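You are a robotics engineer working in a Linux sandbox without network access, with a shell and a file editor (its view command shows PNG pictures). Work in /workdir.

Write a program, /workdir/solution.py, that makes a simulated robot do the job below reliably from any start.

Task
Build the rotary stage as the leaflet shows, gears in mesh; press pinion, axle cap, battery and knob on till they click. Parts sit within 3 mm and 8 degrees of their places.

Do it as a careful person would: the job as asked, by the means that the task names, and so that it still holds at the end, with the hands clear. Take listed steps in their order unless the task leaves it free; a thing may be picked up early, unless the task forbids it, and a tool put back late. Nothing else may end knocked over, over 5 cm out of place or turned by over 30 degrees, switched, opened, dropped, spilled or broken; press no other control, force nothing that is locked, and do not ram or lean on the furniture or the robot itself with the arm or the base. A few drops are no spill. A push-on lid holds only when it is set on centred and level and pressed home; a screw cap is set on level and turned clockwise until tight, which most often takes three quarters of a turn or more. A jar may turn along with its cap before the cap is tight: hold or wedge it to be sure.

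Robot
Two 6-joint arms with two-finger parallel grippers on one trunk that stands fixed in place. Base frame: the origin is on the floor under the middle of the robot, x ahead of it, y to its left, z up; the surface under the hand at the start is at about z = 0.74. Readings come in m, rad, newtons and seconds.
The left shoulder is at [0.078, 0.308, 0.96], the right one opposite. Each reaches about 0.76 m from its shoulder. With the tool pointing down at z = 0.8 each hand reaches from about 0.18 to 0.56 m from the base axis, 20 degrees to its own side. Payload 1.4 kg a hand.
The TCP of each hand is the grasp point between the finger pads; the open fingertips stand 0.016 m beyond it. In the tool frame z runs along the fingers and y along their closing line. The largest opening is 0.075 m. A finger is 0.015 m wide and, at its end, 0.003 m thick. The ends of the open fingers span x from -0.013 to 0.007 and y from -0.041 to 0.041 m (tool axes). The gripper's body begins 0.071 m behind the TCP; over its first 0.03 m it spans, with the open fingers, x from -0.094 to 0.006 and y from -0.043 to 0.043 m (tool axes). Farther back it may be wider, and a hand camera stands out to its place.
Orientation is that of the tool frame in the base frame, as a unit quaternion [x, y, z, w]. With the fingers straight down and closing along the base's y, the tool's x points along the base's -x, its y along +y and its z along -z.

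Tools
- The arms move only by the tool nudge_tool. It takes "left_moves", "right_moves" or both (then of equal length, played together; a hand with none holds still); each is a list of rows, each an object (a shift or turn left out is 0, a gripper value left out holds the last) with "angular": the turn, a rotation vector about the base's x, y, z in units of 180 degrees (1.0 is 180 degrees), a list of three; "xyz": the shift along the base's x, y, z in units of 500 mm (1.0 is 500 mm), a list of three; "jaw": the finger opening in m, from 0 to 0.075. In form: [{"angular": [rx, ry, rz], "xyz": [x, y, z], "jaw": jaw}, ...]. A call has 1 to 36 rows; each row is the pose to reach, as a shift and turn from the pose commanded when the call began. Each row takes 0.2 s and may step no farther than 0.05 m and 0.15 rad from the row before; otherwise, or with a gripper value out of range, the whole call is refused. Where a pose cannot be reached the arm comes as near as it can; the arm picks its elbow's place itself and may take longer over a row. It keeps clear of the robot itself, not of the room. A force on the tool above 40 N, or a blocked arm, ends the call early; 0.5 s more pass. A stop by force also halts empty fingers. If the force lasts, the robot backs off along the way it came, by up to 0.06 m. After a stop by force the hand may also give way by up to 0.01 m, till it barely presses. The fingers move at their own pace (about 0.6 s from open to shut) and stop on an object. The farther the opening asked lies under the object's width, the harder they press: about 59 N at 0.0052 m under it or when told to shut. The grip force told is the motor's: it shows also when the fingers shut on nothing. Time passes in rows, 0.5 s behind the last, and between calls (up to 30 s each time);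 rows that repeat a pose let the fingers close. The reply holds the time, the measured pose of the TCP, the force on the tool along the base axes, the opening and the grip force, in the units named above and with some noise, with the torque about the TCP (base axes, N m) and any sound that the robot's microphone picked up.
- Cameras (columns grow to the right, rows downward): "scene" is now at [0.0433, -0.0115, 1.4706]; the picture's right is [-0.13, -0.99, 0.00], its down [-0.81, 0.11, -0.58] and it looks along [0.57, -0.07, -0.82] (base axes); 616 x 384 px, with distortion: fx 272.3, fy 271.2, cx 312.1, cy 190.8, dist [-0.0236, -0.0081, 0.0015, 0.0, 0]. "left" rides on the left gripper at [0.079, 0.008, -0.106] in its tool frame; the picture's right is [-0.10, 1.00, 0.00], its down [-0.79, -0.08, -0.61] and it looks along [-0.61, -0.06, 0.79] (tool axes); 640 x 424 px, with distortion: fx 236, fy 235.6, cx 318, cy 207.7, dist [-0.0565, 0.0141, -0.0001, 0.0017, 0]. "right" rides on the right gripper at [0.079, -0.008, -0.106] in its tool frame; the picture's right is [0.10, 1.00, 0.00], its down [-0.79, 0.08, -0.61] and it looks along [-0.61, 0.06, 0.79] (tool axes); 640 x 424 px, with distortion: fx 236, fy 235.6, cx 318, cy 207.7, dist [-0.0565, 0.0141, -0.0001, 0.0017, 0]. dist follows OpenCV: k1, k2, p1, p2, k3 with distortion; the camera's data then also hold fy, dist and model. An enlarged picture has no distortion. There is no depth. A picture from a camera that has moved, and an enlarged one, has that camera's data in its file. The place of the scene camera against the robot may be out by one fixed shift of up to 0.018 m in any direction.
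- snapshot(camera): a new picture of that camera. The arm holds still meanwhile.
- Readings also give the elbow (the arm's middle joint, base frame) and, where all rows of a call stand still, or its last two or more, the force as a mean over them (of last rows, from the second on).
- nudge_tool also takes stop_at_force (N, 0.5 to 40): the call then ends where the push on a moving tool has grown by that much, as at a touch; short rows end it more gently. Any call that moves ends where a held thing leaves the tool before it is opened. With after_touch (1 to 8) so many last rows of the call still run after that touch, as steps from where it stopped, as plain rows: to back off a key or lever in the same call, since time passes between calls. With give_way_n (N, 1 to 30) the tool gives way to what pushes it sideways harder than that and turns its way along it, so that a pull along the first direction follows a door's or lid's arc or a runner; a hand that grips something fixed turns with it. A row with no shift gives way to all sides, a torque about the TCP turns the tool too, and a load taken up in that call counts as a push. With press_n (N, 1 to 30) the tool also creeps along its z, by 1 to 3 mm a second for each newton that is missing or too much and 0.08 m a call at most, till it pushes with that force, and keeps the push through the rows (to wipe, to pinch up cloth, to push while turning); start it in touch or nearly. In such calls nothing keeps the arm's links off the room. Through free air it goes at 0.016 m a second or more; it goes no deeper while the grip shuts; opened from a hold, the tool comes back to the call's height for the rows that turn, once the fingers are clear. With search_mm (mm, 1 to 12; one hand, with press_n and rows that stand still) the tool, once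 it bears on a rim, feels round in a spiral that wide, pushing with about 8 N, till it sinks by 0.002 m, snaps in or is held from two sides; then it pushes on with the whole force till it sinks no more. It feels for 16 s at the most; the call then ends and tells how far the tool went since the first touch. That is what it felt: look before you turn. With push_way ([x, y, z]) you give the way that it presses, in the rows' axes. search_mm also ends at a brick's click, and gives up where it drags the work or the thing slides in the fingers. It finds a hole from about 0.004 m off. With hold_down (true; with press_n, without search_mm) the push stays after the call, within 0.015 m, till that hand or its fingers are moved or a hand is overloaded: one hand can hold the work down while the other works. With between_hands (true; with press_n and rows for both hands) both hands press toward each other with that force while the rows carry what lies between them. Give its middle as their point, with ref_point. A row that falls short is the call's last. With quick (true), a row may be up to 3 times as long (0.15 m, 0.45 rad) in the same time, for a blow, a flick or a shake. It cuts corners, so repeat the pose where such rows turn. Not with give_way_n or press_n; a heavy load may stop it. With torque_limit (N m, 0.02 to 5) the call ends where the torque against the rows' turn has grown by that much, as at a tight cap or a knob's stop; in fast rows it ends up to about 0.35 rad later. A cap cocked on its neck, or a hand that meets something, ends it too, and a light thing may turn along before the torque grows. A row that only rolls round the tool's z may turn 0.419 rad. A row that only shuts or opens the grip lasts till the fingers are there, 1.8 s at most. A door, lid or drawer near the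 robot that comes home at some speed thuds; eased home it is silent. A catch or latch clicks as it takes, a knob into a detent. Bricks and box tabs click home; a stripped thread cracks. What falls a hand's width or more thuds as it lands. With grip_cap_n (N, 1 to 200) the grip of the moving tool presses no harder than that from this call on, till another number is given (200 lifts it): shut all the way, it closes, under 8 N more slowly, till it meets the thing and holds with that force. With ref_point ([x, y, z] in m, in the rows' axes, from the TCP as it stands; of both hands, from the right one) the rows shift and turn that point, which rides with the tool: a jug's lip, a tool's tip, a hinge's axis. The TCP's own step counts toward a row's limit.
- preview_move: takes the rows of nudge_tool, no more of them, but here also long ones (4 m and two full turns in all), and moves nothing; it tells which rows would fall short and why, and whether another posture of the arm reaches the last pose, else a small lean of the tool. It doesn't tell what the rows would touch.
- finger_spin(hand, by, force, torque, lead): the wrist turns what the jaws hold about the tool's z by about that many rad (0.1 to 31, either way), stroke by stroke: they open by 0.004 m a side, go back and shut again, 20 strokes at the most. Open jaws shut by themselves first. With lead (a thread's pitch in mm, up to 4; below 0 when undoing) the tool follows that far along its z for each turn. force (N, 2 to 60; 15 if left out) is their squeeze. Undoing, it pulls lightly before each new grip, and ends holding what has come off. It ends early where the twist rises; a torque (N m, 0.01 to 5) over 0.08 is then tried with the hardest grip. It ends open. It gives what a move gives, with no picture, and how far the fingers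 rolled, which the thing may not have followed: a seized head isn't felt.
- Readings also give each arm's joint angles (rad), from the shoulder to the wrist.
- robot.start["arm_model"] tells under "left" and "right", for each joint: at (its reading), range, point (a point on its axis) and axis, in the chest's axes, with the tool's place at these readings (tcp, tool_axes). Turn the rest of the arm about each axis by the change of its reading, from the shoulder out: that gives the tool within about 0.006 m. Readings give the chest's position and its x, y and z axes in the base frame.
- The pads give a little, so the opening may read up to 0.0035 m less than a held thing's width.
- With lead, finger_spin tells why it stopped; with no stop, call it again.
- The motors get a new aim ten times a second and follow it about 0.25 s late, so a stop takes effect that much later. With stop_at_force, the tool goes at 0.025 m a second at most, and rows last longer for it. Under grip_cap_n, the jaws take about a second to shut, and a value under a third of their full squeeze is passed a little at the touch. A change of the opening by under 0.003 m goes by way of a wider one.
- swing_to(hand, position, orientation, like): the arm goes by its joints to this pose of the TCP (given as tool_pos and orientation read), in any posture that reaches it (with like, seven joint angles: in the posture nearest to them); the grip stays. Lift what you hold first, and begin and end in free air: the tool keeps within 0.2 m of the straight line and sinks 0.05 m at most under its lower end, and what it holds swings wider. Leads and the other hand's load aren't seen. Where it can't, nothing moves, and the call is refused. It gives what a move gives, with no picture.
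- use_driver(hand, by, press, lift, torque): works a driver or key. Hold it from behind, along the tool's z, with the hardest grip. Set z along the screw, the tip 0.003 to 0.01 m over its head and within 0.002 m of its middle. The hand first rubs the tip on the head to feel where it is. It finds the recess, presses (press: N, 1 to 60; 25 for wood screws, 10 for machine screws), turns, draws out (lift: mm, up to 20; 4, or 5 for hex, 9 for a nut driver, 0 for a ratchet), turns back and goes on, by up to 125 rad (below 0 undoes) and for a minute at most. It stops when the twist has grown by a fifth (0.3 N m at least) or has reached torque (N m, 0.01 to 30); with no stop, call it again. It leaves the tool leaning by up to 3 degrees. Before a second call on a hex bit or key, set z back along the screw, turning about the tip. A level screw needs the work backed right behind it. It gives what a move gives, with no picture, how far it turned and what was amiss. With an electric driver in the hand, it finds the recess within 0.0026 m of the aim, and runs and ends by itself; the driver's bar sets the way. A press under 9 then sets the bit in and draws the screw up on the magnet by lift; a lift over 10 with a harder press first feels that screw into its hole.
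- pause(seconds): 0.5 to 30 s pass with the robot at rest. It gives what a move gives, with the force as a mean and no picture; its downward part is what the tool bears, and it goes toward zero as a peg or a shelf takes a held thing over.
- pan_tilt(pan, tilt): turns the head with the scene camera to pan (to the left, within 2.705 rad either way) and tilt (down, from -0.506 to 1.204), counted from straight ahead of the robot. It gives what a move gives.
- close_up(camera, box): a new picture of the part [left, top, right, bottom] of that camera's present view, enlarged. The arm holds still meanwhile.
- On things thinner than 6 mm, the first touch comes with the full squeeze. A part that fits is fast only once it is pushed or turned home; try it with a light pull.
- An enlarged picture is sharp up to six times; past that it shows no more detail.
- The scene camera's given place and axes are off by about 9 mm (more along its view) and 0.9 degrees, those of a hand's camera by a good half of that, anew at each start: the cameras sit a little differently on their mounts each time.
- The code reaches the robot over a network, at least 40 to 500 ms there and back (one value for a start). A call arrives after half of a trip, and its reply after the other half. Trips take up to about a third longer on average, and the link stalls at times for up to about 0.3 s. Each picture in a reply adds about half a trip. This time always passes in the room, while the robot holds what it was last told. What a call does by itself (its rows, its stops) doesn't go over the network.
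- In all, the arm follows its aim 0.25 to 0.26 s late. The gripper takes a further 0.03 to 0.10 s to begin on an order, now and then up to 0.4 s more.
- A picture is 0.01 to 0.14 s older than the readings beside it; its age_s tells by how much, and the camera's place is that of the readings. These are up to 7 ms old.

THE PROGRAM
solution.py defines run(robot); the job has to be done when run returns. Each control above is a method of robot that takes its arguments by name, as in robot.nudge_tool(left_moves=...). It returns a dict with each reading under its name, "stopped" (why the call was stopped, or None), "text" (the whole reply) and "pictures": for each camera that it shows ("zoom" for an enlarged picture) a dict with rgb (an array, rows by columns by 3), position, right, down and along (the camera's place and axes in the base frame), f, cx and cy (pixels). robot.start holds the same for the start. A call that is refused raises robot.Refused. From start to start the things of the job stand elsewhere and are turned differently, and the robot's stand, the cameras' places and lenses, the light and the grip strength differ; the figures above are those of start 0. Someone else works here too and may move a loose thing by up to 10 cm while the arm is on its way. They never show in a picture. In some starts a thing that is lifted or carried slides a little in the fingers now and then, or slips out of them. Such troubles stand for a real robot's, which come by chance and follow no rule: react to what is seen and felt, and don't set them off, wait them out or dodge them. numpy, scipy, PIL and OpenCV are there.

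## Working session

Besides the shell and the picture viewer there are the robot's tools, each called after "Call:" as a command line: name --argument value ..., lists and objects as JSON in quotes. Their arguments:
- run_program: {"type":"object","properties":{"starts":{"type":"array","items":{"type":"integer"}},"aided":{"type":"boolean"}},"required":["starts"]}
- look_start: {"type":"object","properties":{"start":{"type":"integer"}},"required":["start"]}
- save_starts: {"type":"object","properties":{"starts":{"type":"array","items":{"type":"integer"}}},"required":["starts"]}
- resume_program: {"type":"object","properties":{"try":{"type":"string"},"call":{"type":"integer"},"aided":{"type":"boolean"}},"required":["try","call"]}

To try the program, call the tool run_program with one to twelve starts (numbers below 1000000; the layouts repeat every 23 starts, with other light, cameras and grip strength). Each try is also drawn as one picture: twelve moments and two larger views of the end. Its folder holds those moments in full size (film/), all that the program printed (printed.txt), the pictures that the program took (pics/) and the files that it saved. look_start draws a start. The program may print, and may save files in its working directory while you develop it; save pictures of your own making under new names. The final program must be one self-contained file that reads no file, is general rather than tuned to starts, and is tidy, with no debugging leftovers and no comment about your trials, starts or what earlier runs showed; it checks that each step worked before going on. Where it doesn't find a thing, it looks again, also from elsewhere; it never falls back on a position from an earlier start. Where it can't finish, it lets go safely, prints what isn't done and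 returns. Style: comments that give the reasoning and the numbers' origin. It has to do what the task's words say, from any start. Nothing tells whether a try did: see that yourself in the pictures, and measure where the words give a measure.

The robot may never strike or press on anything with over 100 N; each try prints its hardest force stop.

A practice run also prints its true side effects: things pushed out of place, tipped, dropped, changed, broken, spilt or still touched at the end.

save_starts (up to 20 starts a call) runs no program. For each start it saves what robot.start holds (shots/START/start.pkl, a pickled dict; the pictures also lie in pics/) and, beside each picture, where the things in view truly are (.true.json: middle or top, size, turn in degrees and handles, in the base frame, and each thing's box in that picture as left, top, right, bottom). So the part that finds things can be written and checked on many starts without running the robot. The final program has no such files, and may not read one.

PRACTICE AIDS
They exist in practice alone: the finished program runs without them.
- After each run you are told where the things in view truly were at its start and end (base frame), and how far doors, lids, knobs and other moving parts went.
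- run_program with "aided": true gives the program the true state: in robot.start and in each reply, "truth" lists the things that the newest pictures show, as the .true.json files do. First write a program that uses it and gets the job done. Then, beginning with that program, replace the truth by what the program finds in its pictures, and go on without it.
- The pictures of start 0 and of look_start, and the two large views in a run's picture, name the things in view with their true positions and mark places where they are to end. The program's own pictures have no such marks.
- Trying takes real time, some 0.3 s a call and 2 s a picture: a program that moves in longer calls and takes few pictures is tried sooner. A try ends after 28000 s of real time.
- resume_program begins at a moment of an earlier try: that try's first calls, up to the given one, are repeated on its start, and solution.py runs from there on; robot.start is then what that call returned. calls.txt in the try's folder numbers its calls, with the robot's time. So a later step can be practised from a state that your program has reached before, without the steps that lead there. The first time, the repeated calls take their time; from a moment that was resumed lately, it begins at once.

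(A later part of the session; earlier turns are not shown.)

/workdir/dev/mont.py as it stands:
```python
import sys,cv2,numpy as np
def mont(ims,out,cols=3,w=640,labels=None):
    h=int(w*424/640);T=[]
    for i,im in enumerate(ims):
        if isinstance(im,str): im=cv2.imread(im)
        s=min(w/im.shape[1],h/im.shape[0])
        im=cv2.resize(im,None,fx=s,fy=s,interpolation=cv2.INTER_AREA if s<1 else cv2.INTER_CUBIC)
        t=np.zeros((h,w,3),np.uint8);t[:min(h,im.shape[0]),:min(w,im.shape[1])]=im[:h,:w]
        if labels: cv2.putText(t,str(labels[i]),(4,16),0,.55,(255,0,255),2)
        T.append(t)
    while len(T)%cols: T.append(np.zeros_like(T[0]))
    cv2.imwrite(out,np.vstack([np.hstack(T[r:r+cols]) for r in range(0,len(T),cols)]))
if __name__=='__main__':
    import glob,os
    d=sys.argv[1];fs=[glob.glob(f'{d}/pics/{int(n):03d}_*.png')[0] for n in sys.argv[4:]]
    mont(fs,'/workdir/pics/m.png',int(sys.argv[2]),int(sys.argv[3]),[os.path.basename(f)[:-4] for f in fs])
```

```bash
cd /workdir && ls -la . src dev runs && cat src/a_geometry.py
```

```text
.:
total 44
drwxr-xr-x  8 agent agent 4096 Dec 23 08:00 .
drwxr-xr-x 22 root  root  4096 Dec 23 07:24 ..
drwxr-xr-x  2 agent agent 4096 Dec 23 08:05 dev
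drwxr-xr-x  2 agent agent 4096 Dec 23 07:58 pics
drwxr-xr-x  8 agent agent 4096 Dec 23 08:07 runs
drwxr-xr-x 25 agent agent 4096 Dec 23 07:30 shots
-rw-r--r--  1 agent agent 4160 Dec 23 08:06 solution.py
drwxr-xr-x  2 agent agent 4096 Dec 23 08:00 src
drwxr-xr-x  3 agent agent 4096 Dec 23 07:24 start0

dev:
total 56
drwxr-xr-x 2 agent agent 4096 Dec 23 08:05 .
drwxr-xr-x 8 agent agent 4096 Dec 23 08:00 ..
-rw-r--r-- 1 agent agent 1853 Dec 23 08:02 bundle.py
-rw-r--r-- 1 agent agent 4014 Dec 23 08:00 calbase.py
-rw-r--r-- 1 agent agent 1471 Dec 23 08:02 calbase2.py
-rw-r--r-- 1 agent agent 1682 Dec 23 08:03 calfing.py
-rw-r--r-- 1 agent agent 3617 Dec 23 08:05 calfing2.py
-rw-r--r-- 1 agent agent 3917 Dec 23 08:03 calparts.py
-rw-r--r-- 1 agent agent  603 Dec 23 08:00 common.py
-rw-r--r-- 1 agent agent 1994 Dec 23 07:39 kin.py
-rw-r--r-- 1 agent agent  842 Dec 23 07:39 kin0.py
-rw-r--r-- 1 agent agent 2246 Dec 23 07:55 lib0.py
-rw-r--r-- 1 agent agent  887 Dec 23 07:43 mont.py
-rw-r--r-- 1 agent agent 2974 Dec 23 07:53 tri0.py

runs:
total 32
drwxr-xr-x 8 agent agent 4096 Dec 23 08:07 .
drwxr-xr-x 8 agent agent 4096 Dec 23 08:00 ..
drwxr-xr-x 4 agent agent 4096 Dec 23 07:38 003_start4
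drwxr-xr-x 4 agent agent 4096 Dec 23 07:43 004_start4
drwxr-xr-x 4 agent agent 4096 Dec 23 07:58 005_start4
drwxr-xr-x 4 agent agent 4096 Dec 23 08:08 006_start14
drwxr-xr-x 4 agent agent 4096 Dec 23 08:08 006_start8
drwxr-xr-x 4 agent agent 4096 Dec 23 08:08 006_start9

src:
total 32
drwxr-xr-x 2 agent agent 4096 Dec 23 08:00 .
drwxr-xr-x 8 agent agent 4096 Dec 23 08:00 ..
-rw-r--r-- 1 agent agent 9853 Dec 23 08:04 a_geometry.py
-rw-r--r-- 1 agent agent 8863 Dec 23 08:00 c_vision.py
import itertools
import math

import cv2
import numpy as np
from scipy.spatial import ConvexHull
from scipy.spatial.transform import Rotation

# Lengths are in mm and angles in degrees, except where they go to or come from the robot.
# A pose is a 4 x 4 matrix that takes a body's own coordinates to those of its parent frame.

UP = np.array([0.0, 0.0, 1.0])


def pose(shift=(0, 0, 0), turn=None):
    result = np.eye(4)
    result[:3, 3] = shift
    if turn is not None:
        result[:3, :3] = turn
    return result


def spin(vector):
    """The turn that a rotation vector (degrees) stands for."""
    return cv2.Rodrigues(np.radians(np.asarray(vector, float)))[0]


def spin_of(turn):
    return np.degrees(Rotation.from_matrix(turn[:3, :3]).as_rotvec())


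def upright(x, y, z, yaw=0.0):
    return pose((x, y, z), spin((0, 0, yaw)))


def inverse(frame):
    return pose(-frame[:3, :3].T @ frame[:3, 3], frame[:3, :3].T)


def carry(frame, points):
    return np.asarray(points, float) @ frame[:3, :3].T + frame[:3, 3]


def turned(frame, vector, pivot):
    """The frame after a turn about a point of its parent frame."""
    turn = spin(vector)
    return pose(pivot - turn @ pivot, turn) @ frame


def unit(vectors):
    vectors = np.asarray(vectors, float)
    return vectors / np.maximum(np.linalg.norm(vectors, axis=-1, keepdims=True), 1e-9)


def heading(vector):
    return math.degrees(math.atan2(vector[1], vector[0]))


def toward(angle):
    return np.array([math.cos(math.radians(angle)), math.sin(math.radians(angle)), 0.0])


def wrap(angle, period=360.0):
    return (angle + period / 2) % period - period / 2


def lean(frame):
    """By how many degrees a body's z axis is off its parent's."""
    return math.degrees(math.acos(np.clip(frame[2, 2], -1, 1)))


def levelling(axis, goal=UP):
    """The shortest turn that lays axis on goal."""
    cross = np.cross(axis, goal)
    return unit(cross) * math.degrees(math.atan2(np.linalg.norm(cross), np.dot(axis, goal)))


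def circle(radius, at=(0, 0), corners=48, phase=0.0):
    angles = math.radians(phase) + np.arange(corners) * 2 * np.pi / corners
    return np.asarray(at, float) + radius * np.c_[np.cos(angles), np.sin(angles)]


def oblong(length, width, at=(0, 0), rounding=0.0):
    signs = ((1, 1), (-1, 1), (-1, -1), (1, -1))
    arcs = [circle(rounding, (sx * (length / 2 - rounding), sy * (width / 2 - rounding)), 16, 90 * k)
            [:5 if rounding else 1] for k, (sx, sy) in enumerate(signs)]
    return np.vstack(arcs) + at


def toothed(teeth, flank):
    """A gear's outline with a tooth on the x axis; flank lists (radius, half thickness), root to tip."""
    side = np.array([(math.sqrt(r * r - h * h), h) for r, h in flank])
    tooth = np.vstack([side * (1, -1), side[::-1]])
    return np.vstack([tooth @ spin((0, 0, 360 * k / teeth))[:2, :2].T for k in range(teeth)])


# An edge is sought as a fall in one mix of red, green and blue from inside a face to outside it.
BRIGHT, DARK, EITHER, UNSEEN = "bright", "dark", "either", None
MIXES = {BRIGHT: (.33, .34, .33), DARK: (-.33, -.34, -.33), EITHER: (.33, .34, .33),
         "red": (.8, -.4, -.4), "orange": (.7, -.1, -.6), "yellow": (.45, .35, -.8),
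         "green": (-.6, .9, -.3), "blue": (-.65, -.1, .75)}
MIX_NAMES = list(MIXES)
MIX_WEIGHTS = np.array([MIXES[name] for name in MIX_NAMES], np.float32)


class Solid:
    """An outline with holes, drawn upward from z0 to z1.

    rim, crease, foot and side tell how the edges show: the top's edge against what lies behind, the
    top's edge against its own wall, the wall's lower edge, and the wall's upright contour.
    """

    def __init__(self, outline, z0, z1, holes=(), fillet=0.0, foot_fillet=0.0,
                 rim=BRIGHT, crease=BRIGHT, foot=UNSEEN, side=UNSEEN, bore=BRIGHT):
        self.z0, self.z1, self.fillet, self.foot_fillet = z0, z1, fillet, foot_fillet
        self.shows = dict(rim=rim, crease=crease, foot=foot, side=side, bore=bore)
        loops = [outline] + [hole[::-1] for hole in holes]
        self.count = len(outline)
        self.start = np.vstack(loops)
        self.run = np.vstack([np.roll(loop, -1, 0) - loop for loop in loops])
        self.normal = unit(np.c_[self.run[:, 1], -self.run[:, 0]])
        self.middle = outline.mean(0)
        self.radius = np.linalg.norm(outline - self.middle, axis=1).max()

    def edges(self, eye, step):
        """Rows of (point, direction along the edge, direction out of the face, mix) as seen from eye."""
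        lengths = np.linalg.norm(self.run, axis=1)
        ends = np.cumsum(lengths)
        marks = np.arange(step / 2, ends[-1], step)
        k = np.searchsorted(ends, marks)
        flat = self.start[k] + self.run[k] * (1 - (ends[k] - marks) / lengths[k])[:, None]
        zeros = np.zeros(len(k))
        along, out = np.c_[unit(self.run[k]), zeros], np.c_[self.normal[k], zeros]
        faces = np.einsum("ij,ij->i", eye[:2] - self.start, self.normal) > 0
        outer, facing = k < self.count, faces[k]

        def rounded(z, fillet, way):
            # A rounded edge shows where the line of sight grazes it.
            core = np.c_[flat, zeros + z] - fillet * (out + way * UP)
            normal = unit(np.cross(along, core - eye))
            return core + fillet * normal * np.sign(np.einsum("ij,ij->i", normal, out + way * UP))[:, None]

        top, rows = np.c_[flat, zeros + self.z1], []
        for kind, points, outward, chosen in (
                ("rim", rounded(self.z1, self.fillet, 1), out, outer & ~facing),
                ("crease", top, out, outer & facing), ("bore", top, out, ~outer),
                ("foot", rounded(self.z0, self.foot_fillet, -1), -UP + 0 * out, outer & facing)):
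            if self.shows[kind]:
                rows.append(np.c_[points, along, outward, zeros + MIX_NAMES.index(self.shows[kind])][chosen])
        if self.shows["side"]:
            heights = np.arange(self.z0 + self.foot_fillet + step / 2, self.z1 - self.fillet, step)
            for i in np.flatnonzero(faces[:self.count] != np.roll(faces[:self.count], 1)):
                outward = unit(self.normal[i] + self.normal[(i - 1) % self.count])
                rows += [[[*self.start[i], z, *UP, *outward, 0, MIX_NAMES.index(self.shows["side"])]] for z in heights]
        return np.vstack(rows) if rows else np.zeros((0, 10))

    def covers(self, flat):
        """Which points of the plane lie within the outline and in no hole."""
        rise = flat[:, 1:] - self.start[:, 1]
        crossed = (rise >= 0) != (rise >= self.run[:, 1])
        where = self.start[:, 0] + rise * self.run[:, 0] / np.where(self.run[:, 1] == 0, 1, self.run[:, 1])
        return (crossed & (where > flat[:, :1])).sum(1) % 2 == 1

    def hides(self, points, eye):
        """Which points this solid hides from eye. The first 0.4 mm don't count: edges lie on solids."""
        rays = eye - points
        rise = np.where(np.abs(rays[:, 2]) < 1e-6, 1e-6, rays[:, 2])
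        low, high = (self.z0 - points[:, 2]) / rise, (self.z1 - 0.4 * self.fillet - points[:, 2]) / rise
        enter = np.maximum(np.minimum(low, high), (0.4 + self.fillet + self.foot_fillet) / np.linalg.norm(rays, axis=1))
        leave = np.minimum(np.maximum(low, high), 1)
        a, d = points[:, :2] + enter[:, None] * rays[:, :2], (leave - enter)[:, None] * rays[:, :2]
        nearest = np.clip(np.einsum("ij,ij->i", self.middle - a, d) / (np.einsum("ij,ij->i", d, d) + 1e-9), 0, 1)
        hidden = (enter < leave) & (np.linalg.norm(a + nearest[:, None] * d - self.middle, axis=1) < self.radius)
        if hidden.any():
            a, d = a[hidden], d[hidden]
            gx, gy = self.start[:, 0] - a[:, :1], self.start[:, 1] - a[:, 1:]
            skew = d[:, :1] * self.run[:, 1] - d[:, 1:] * self.run[:, 0] + 1e-12
            on_ray, on_edge = (gx * self.run[:, 1] - gy * self.run[:, 0]) / skew, (gx * d[:, 1:] - gy * d[:, :1]) / skew
            hidden[hidden] = ((on_ray > 0) & (on_ray < 1) & (on_edge >= 0) & (on_edge < 1)).any(1) | self.covers(a)
        return hidden

    def distance(self, points):
        """How far points are from this solid; 0 within it."""
        gap = points[:, None, :2] - self.start
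        share = np.clip(np.einsum("ijk,jk->ij", gap, self.run) / np.einsum("jk,jk->j", self.run, self.run), 0, 1)
        aside = np.linalg.norm(gap - share[..., None] * self.run, axis=2).min(1) * ~self.covers(points[:, :2])
        return np.hypot(aside, np.maximum(0, np.maximum(points[:, 2] - self.z1, self.z0 - points[:, 2])))


class Hull:
    """A convex piece of any shape. It hides what lies within margin of it; only its contour shows."""

    def __init__(self, corners, shows=UNSEEN, margin=0.0):
        self.hull, self.shows, self.margin = ConvexHull(corners), shows, margin

    def edges(self, eye, step):
        hull, rows = self.hull, [np.zeros((0, 10))]
        faces = hull.equations[:, :3] @ eye + hull.equations[:, 3] > 0
        for i, k in zip(*np.nonzero(faces[:, None] & ~faces[hull.neighbors] & bool(self.shows))):
            a, b = hull.points[np.delete(hull.simplices[i], k)]
            marks = np.arange(step / 2, np.linalg.norm(b - a), step)[:, None]
            rest = np.r_[unit(b - a), unit(a - hull.points.mean(0)), MIX_NAMES.index(self.shows)]
            rows.append(np.c_[a + marks * unit(b - a), rest + 0 * marks])
        return np.vstack(rows)

    def hides(self, points, eye):
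        normals, offsets = self.hull.equations[:, :3], self.hull.equations[:, 3] - self.margin
        height, slope = points @ normals.T + offsets, (eye - points) @ normals.T + 1e-9
        crossing = -height / slope
        enter = np.maximum(np.where(slope < 0, crossing, 0).max(1), 0)
        leave = np.minimum(np.where(slope > 0, crossing, 1).min(1), 1)
        return (leave - enter) * np.linalg.norm(eye - points, axis=1) > 0.5
```

```bash
cd /workdir && cat src/c_vision.py && cat dev/common.py dev/kin.py dev/lib0.py
```

```text
# ---------------------------------------------------------------- fitting shapes to pictures

class View:
    """An enlarged picture, which is a plain pinhole picture."""

    def __init__(self, picture):
        self.rgb = picture["rgb"].astype(np.float32)
        self.size = np.array(self.rgb.shape[1::-1])
        self.f, self.centre = picture["f"], np.array([picture["cx"], picture["cy"]])
        self.camera = camera_pose(picture)

    def pixels(self, points):
        return self.centre + self.f * points[..., :2] / np.maximum(points[..., 2:], 1.0)

    def rays(self, pixels):
        flat = (np.asarray(pixels, float) - self.centre) / self.f
        return np.concatenate([flat, np.ones(flat.shape[:-1] + (1,))], -1)

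    def holds(self, pixels, border):
        return np.all((pixels >= border) & (pixels <= self.size - 1 - border), -1)

    def colours(self, pixels, blur=0.0):
        image = cv2.GaussianBlur(self.rgb, (0, 0), blur) if blur > 0.4 else self.rgb
        pixels = pixels.astype(np.float32)
        return cv2.remap(image, pixels[..., 0], pixels[..., 1], cv2.INTER_LINEAR, borderMode=cv2.BORDER_REPLICATE)


def camera_pose(picture):
    left, _, right = np.linalg.svd(np.array([picture["right"], picture["down"], picture["along"]]).T)
    return pose(1000 * np.array(picture["position"]), left @ right)


def hidden(points, others):
    """Which points (camera frame) lie behind one of the others, given as (solids, pose) pairs."""
    result = np.zeros(len(points), bool)
    for solids, frame in others:
        back = inverse(frame)
        local = carry(back, points)
        for solid in solids:
            result |= solid.hides(local, back[:3, 3])
    return result


class Edges:
    """The points of a body's edges that a view should show, with their normals in the picture."""

    def __init__(self, view, solids, frame, others=(), step=2.0, border=4):
        rows = np.vstack([solid.edges(inverse(frame)[:3, 3], step) for solid in solids])
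        points = carry(frame, rows[:, :3])
        pixels = view.pixels(points)
        along = view.pixels(points + 0.1 * rows[:, 3:6] @ frame[:3, :3].T) - pixels
        out = view.pixels(points + 0.1 * rows[:, 6:9] @ frame[:3, :3].T) - pixels
        normals = unit(along[:, ::-1] * (1, -1))
        normals *= np.where(np.einsum("ij,ij->i", normals, out) < 0, -1, 1)[:, None]
        # An edge seen nearly end on has no clear direction in the picture.
        keep = (points[:, 2] > 20) & view.holds(pixels, border)
        keep &= np.linalg.norm(along, axis=1) * points[:, 2] / view.f > 0.025
        keep[keep] = ~hidden(points[keep], [(solids, frame), *others])
        self.view, self.keep, self.points, self.depths = view, keep, rows[keep, :3], points[keep, 2]
        self.pixels, self.normals, self.mix = pixels[keep], normals[keep], rows[keep, 9].astype(int)

    def falls(self, pixels, blur):
        """How much each edge's mix falls across it at these pixels (edges x places x 2)."""
        across = self.normals[:, None] * max(1.0, blur)
        change = self.view.colours(pixels - across, blur) - self.view.colours(pixels + across, blur)
        fall = np.einsum("ijk,ik->ij", change, MIX_WEIGHTS[self.mix])
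        return np.where((self.mix == MIX_NAMES.index(EITHER))[:, None], np.abs(fall), fall)

    def seek(self, reach):
        """Finds the best edge within reach (pixels) of each point: its offset, and its worth from 0 to 1."""
        stride = max(0.5, reach / 10)
        offsets = np.arange(-math.ceil(reach / stride) - 1, math.ceil(reach / stride) + 2) * stride
        fall = self.falls(self.pixels[:, None] + offsets[:, None] * self.normals[:, None], max(0.8, stride))
        mid = fall[:, 1:-1]
        peaks = (mid >= fall[:, :-2]) & (mid > fall[:, 2:]) & (mid > FAINTEST)
        merit = peaks * np.sqrt(np.clip(mid, 0, 60)) * np.exp(-0.5 * (offsets[1:-1] / (0.6 * reach)) ** 2)
        row, best = np.arange(len(fall)), merit.argmax(1) + 1
        before, top, after = fall[row, best - 1], fall[row, best], fall[row, best + 1]
        offset = offsets[best] + stride * np.clip(0.5 * (after - before) / np.maximum(2 * top - before - after, 1e-3), -1, 1)
        return offset, (merit.max(1) > 0) * np.clip(top / CLEAR, 0, 1)


FAINTEST, CLEAR = 2.5, 14.0  # grey levels across an edge: just above the grain, and beyond doubt


def doubt(shift, turn, axes=np.eye(3)):
    """The weights of a prior pose from its spreads (mm, degrees), each one number or three along axes."""
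    weights = np.zeros((6, 6))
    weights[:3, :3] = axes @ np.diag(np.ones(3) / np.square(turn)) @ axes.T
    weights[3:, 3:] = axes @ np.diag(np.ones(3) / np.square(shift)) @ axes.T
    return weights


class Fit:
    """The pose in the camera's frame at which a body's edges lie on those of one or more views.

    The prior pose counts with the weights given, for turns about pivot. Each round seeks edges within
    a smaller reach (mm across the line of sight). Afterward, share tells how much of the outline
    was found where it should be, found how many mm of edge that is, and spread how sure the pose is.
    """

    def __init__(self, views, solids, prior, weights, pivot, reaches, others=(), begin=None, step=1.5):
        self.frame = prior if begin is None else begin
        self.share, self.found, self.spread = 0.0, 0.0, np.linalg.inv(weights)
        for reach in reaches:
            marks = [self.gather(view, solids, others, step * max(1.0, reach / 2), reach) for view in views]
            marks = np.vstack(marks)
            if len(marks) < 6:
                self.share = self.found = 0.0
                return
            for narrow in (1.0, 0.7, 0.5, 0.35, 0.35):
                miss = self.improve(marks, prior, weights, pivot, narrow)
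            good = (marks[:, 6] > 0.25) & (np.abs(miss) < np.maximum(0.3 * marks[:, 8], 2 * marks[:, 7]))
            self.share, self.found = good.mean(), good.sum() * step * max(1.0, reach / 2)
            self.marks, self.good = marks, good

    def gather(self, view, solids, others, step, reach):
        """Rows of (point, normal, place of the edge found, worth, noise, reach), as tangents of angles."""
        edges = Edges(view, solids, self.frame, others, step)
        if not len(edges.points):
            return np.zeros((0, 9))
        pixels = max(2.0, reach * view.f / np.median(edges.depths))
        offset, worth = edges.seek(pixels)
        place = np.einsum("ij,ij->i", edges.normals, edges.pixels - view.centre) + offset
        # Neighbouring points share their errors, so noise is per 4 mm of edge: 0.3 pixels and 0.06 mm.
        noise = np.hypot(np.hypot(0.3, 0.04 * pixels) / view.f, 0.06 / edges.depths)
        return np.c_[edges.points, edges.normals, place / view.f, worth * min(1.0, step / 4) ** 0, noise * max(1.0, 4 / step) ** 0.5,
                     np.full(len(place), pixels / view.f)]

    def improve(self, marks, prior, weights, pivot, narrow):
        """One Gauss-Newton step, with Tukey's weights against edges of other things."""
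        points, normals = carry(self.frame, marks[:, :3]), marks[:, 3:5]
        centre = carry(self.frame @ inverse(prior), pivot)
        place = np.einsum("ij,ij->i", normals, points[:, :2] / points[:, 2:])
        miss = marks[:, 5] - place
        slope = np.c_[normals, -place] / points[:, 2:]
        jacobian = np.c_[np.radians(np.cross(points - centre, slope)), slope]
        limit = np.maximum(1.5 * narrow * marks[:, 8], 2 * marks[:, 7])
        weight = marks[:, 6] * np.clip(1 - (miss / limit) ** 2, 0, 1) ** 2 / marks[:, 7] ** 2
        off = np.r_[spin_of(self.frame[:3, :3] @ prior[:3, :3].T), centre - pivot]
        self.spread = np.linalg.inv(jacobian.T @ (weight[:, None] * jacobian) + weights)
        change = self.spread @ (jacobian.T @ (weight * miss) - weights @ off)
        self.frame = pose(change[3:]) @ turned(self.frame, change[:3], centre)
        return miss


def sweep(view, solids, frames, reach, others=(), step=3.0, keep=1):
    """Slides each of the trial poses over the picture by up to reach (mm) and gives the best matches."""
    results = []
    for frame in frames:
        edges = Edges(view, solids, frame, others, step)
        if len(edges.points) < 6:
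            continue
        depth = np.median(edges.depths)
        stride = max(1.0, reach * view.f / depth / 12)
        grid = np.arange(-12, 13) * stride
        shifts = np.stack(np.meshgrid(grid, grid), -1).reshape(-1, 2)
        score = np.tanh(edges.falls(edges.pixels[:, None] + shifts, 0.7 * stride) / (1.5 * CLEAR)).mean(0)
        best = score.argmax()
        middle = edges.pixels.mean(0)
        ray, moved = view.rays(middle), view.rays(middle + shifts[best])
        results.append((score[best], pose(depth * (moved - ray)) @ frame))
    return sorted(results, key=lambda result: -result[0])[:keep]
import sys,glob,pickle,json,os
src=''.join(open(f).read() for f in sorted(glob.glob('/workdir/src/*.py')))
exec(compile(src,'src_all','exec'))
sys.path.insert(0,'/workdir/dev')
from mont import mont
np.set_printoptions(precision=2,suppress=True,linewidth=190)
def draw(view,items,scale=1,others=()):
    im=cv2.resize(view.rgb[...,::-1].astype(np.uint8),None,fx=scale,fy=scale,interpolation=cv2.INTER_CUBIC)
    for solids,frame,col in items:
        e=Edges(view,solids,frame,others,step=.7)
        for p in e.pixels: cv2.circle(im,tuple(np.round((p+.5)*scale-.5).astype(int)),0,col,-1)
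    return im
import numpy as np
from scipy.spatial.transform import Rotation as Rot
def Rz(a): c,s=np.cos(a),np.sin(a); return np.array([[c,-s,0],[s,c,0],[0,0,1.]])
def Ry(a): c,s=np.cos(a),np.sin(a); return np.array([[c,0,s],[0,1,0],[-s,0,c]])
def Rx(a): c,s=np.cos(a),np.sin(a); return np.array([[1,0,0],[0,c,-s],[0,s,c]])
DOWN=np.diag([-1.,1,-1])
def tool_R(yaw,tilt): return Rz(yaw)@Ry(-tilt)@DOWN
L1=.264;L2=np.hypot(.245,.06);A2=np.arctan2(.06,.245)
def ik(hand,p,R):
    """returns geometric joints (yaw,q2,q4,q5,wyaw,roll), stretch"""
    sy=.3 if hand=='left' else -.3
    W=p-R@np.array([.044,0,.1663])-np.array([.06,sy,.96])
    q1=np.arctan2(W[1],W[0]); r=np.hypot(W[0],W[1])-.02
    M=Rz(-q1)@R@DOWN   # = Ry(a) Rx(b) Rz(c)
    b=-np.arcsin(np.clip(M[1,2],-1,1)); a=np.arctan2(M[0,2],M[2,2]); c=np.arctan2(M[1,0],M[1,1])
    x=r+.074*np.sin(a); z=W[2]+.074*np.cos(a)
    d=np.hypot(x,z)
    if d>=L1+L2: return None,d
    e=np.arccos((d*d-L1*L1-L2*L2)/(2*L1*L2))
    q2=np.arctan2(x,z)-np.arctan2(L2*np.sin(e),L1+L2*np.cos(e))
    q4=e+A2
    q5=a+np.pi-q2-q4
    return np.array([q1,q2,q4,q5,b,c]),d
def ok(hand,p,R,dmax=.508):
    q,d=ik(hand,p,R)
    return q is not None and d<dmax and abs(q[3])<1.52 and abs(q[4])<1.4 and abs(q[5])<2.0 and q[2]<3.0 and -1.5<q[1]<2.0
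if __name__=='__main__':
    np.set_printoptions(precision=3,suppress=True,linewidth=160)
    print(ik('right',np.array([0.3514,-0.1814,0.9579]),Rot.from_quat([-0.002,1.0,0.003,0.003]).as_matrix()))
    print(ik('left',np.array([0.2842,0.427,0.9796]),Rot.from_quat([-0.005,1.0,0.005,0.0]).as_matrix()))
    for z in (.76,.80,.84):
      print('z',z)
      for yaw in (0,30,60,90,105,115,130,150,180):
        row=[]
        for tilt in (-60,-45,-30,-15,0,10,20,30,40,50,60):
            rs=[r for r in np.arange(.1,.8,.005) if ok('right',np.array([.06+r,-.3,z]),tool_R(np.radians(yaw),np.radians(tilt)))]
            row.append(f'{rs[0]:.2f}-{rs[-1]:.3f}' if rs else '    --    ')
        print(f'{yaw:4d}',' '.join(row))
import numpy as np, cv2, pickle, time
from scipy.spatial.transform import Rotation as Rot
np.set_printoptions(precision=4,suppress=True,linewidth=170)
def Rz(a): c,s=np.cos(a),np.sin(a); return np.array([[c,-s,0],[s,c,0],[0,0,1.]])
def Ry(a): c,s=np.cos(a),np.sin(a); return np.array([[c,0,s],[0,1,0],[-s,0,c]])
DOWN=np.diag([-1.,1,-1])
def tool_R(yaw,tilt): return Rz(np.radians(yaw))@Ry(-np.radians(tilt))@DOWN
class B:
    def __init__(s,robot): s.r=robot; s.last=robot.start; s.log=[]
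    def pose(s,h): return np.array(s.last[h+'_tool_pos']),Rot.from_quat(s.last[h+'_orientation']).as_matrix()
    def call(s,name,tag='',**k):
        r=getattr(s.r,name)(**k)
        s.log.append((name,tag,k,r))
        if 'right_tool_pos' in r: s.last=r
        return r
    def rel(s,h,d=(0,0,0),w=(0,0,0),jaw=None,step=.03,hold=1,**k):
        d=np.array(d,float);w=np.array(w,float)
        n=int(max(1,np.ceil(np.linalg.norm(d)/step),np.ceil(np.linalg.norm(w)/.12)))
        rows=[{'xyz':list(d*i/n/.5),'angular':list(w*i/n/np.pi)} for i in list(range(1,n+1))+[n]*hold]
        if jaw is not None:
            for r in rows: r['jaw']=jaw
        return s.call('nudge_tool',**{h+'_moves':rows},**k)
    def go(s,h,p,R,jaw=None,n=1,**k):
        for i in range(n):
            p0,R0=s.pose(h)
            r=s.rel(h,np.array(p)-p0,Rot.from_matrix(R@R0.T).as_rotvec(),jaw,**k)
            p0,R0=s.pose(h)
            print(h,'go err mm',(p0-p)*1e3,'deg',np.degrees(Rot.from_matrix(R0@R.T).as_rotvec()),'F',r[h+'_ft_force'],r['stopped'])
        return r
    def save(s,n='log.pkl'): pickle.dump(s.log,open(n,'wb'))
def quiet(*a,**k): pass
def box_at(pic,p,half):
    q=np.array([pic['right'],pic['down'],pic['along']])@(np.array(p)-pic['position'])
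    u=pic['f']*q[0]/q[2]+pic['cx'];v=pic['f']*q[1]/q[2]+pic['cy'];H,W=pic['rgb'].shape[:2]
    hw=half*pic['f']/q[2];hh=hw*H/W
    u=np.clip(u,hw,W-hw);v=np.clip(v,hh,H-hh)
    return [int(u-hw),int(v-hh),int(u+hw),int(v+hh)]
def hand_pic(b,h):
    p,R=b.pose(h);s=b.r.start;p0=np.array(s[h+'_tool_pos']);R0=Rot.from_quat(s[h+'_orientation']).as_matrix()
    pic=dict(s['pictures'][h]);D=R@R0.T
    for k in ('right','down','along'): pic[k]=D@pic[k]
    pic['position']=p+D@(pic['position']-p0);return pic
```

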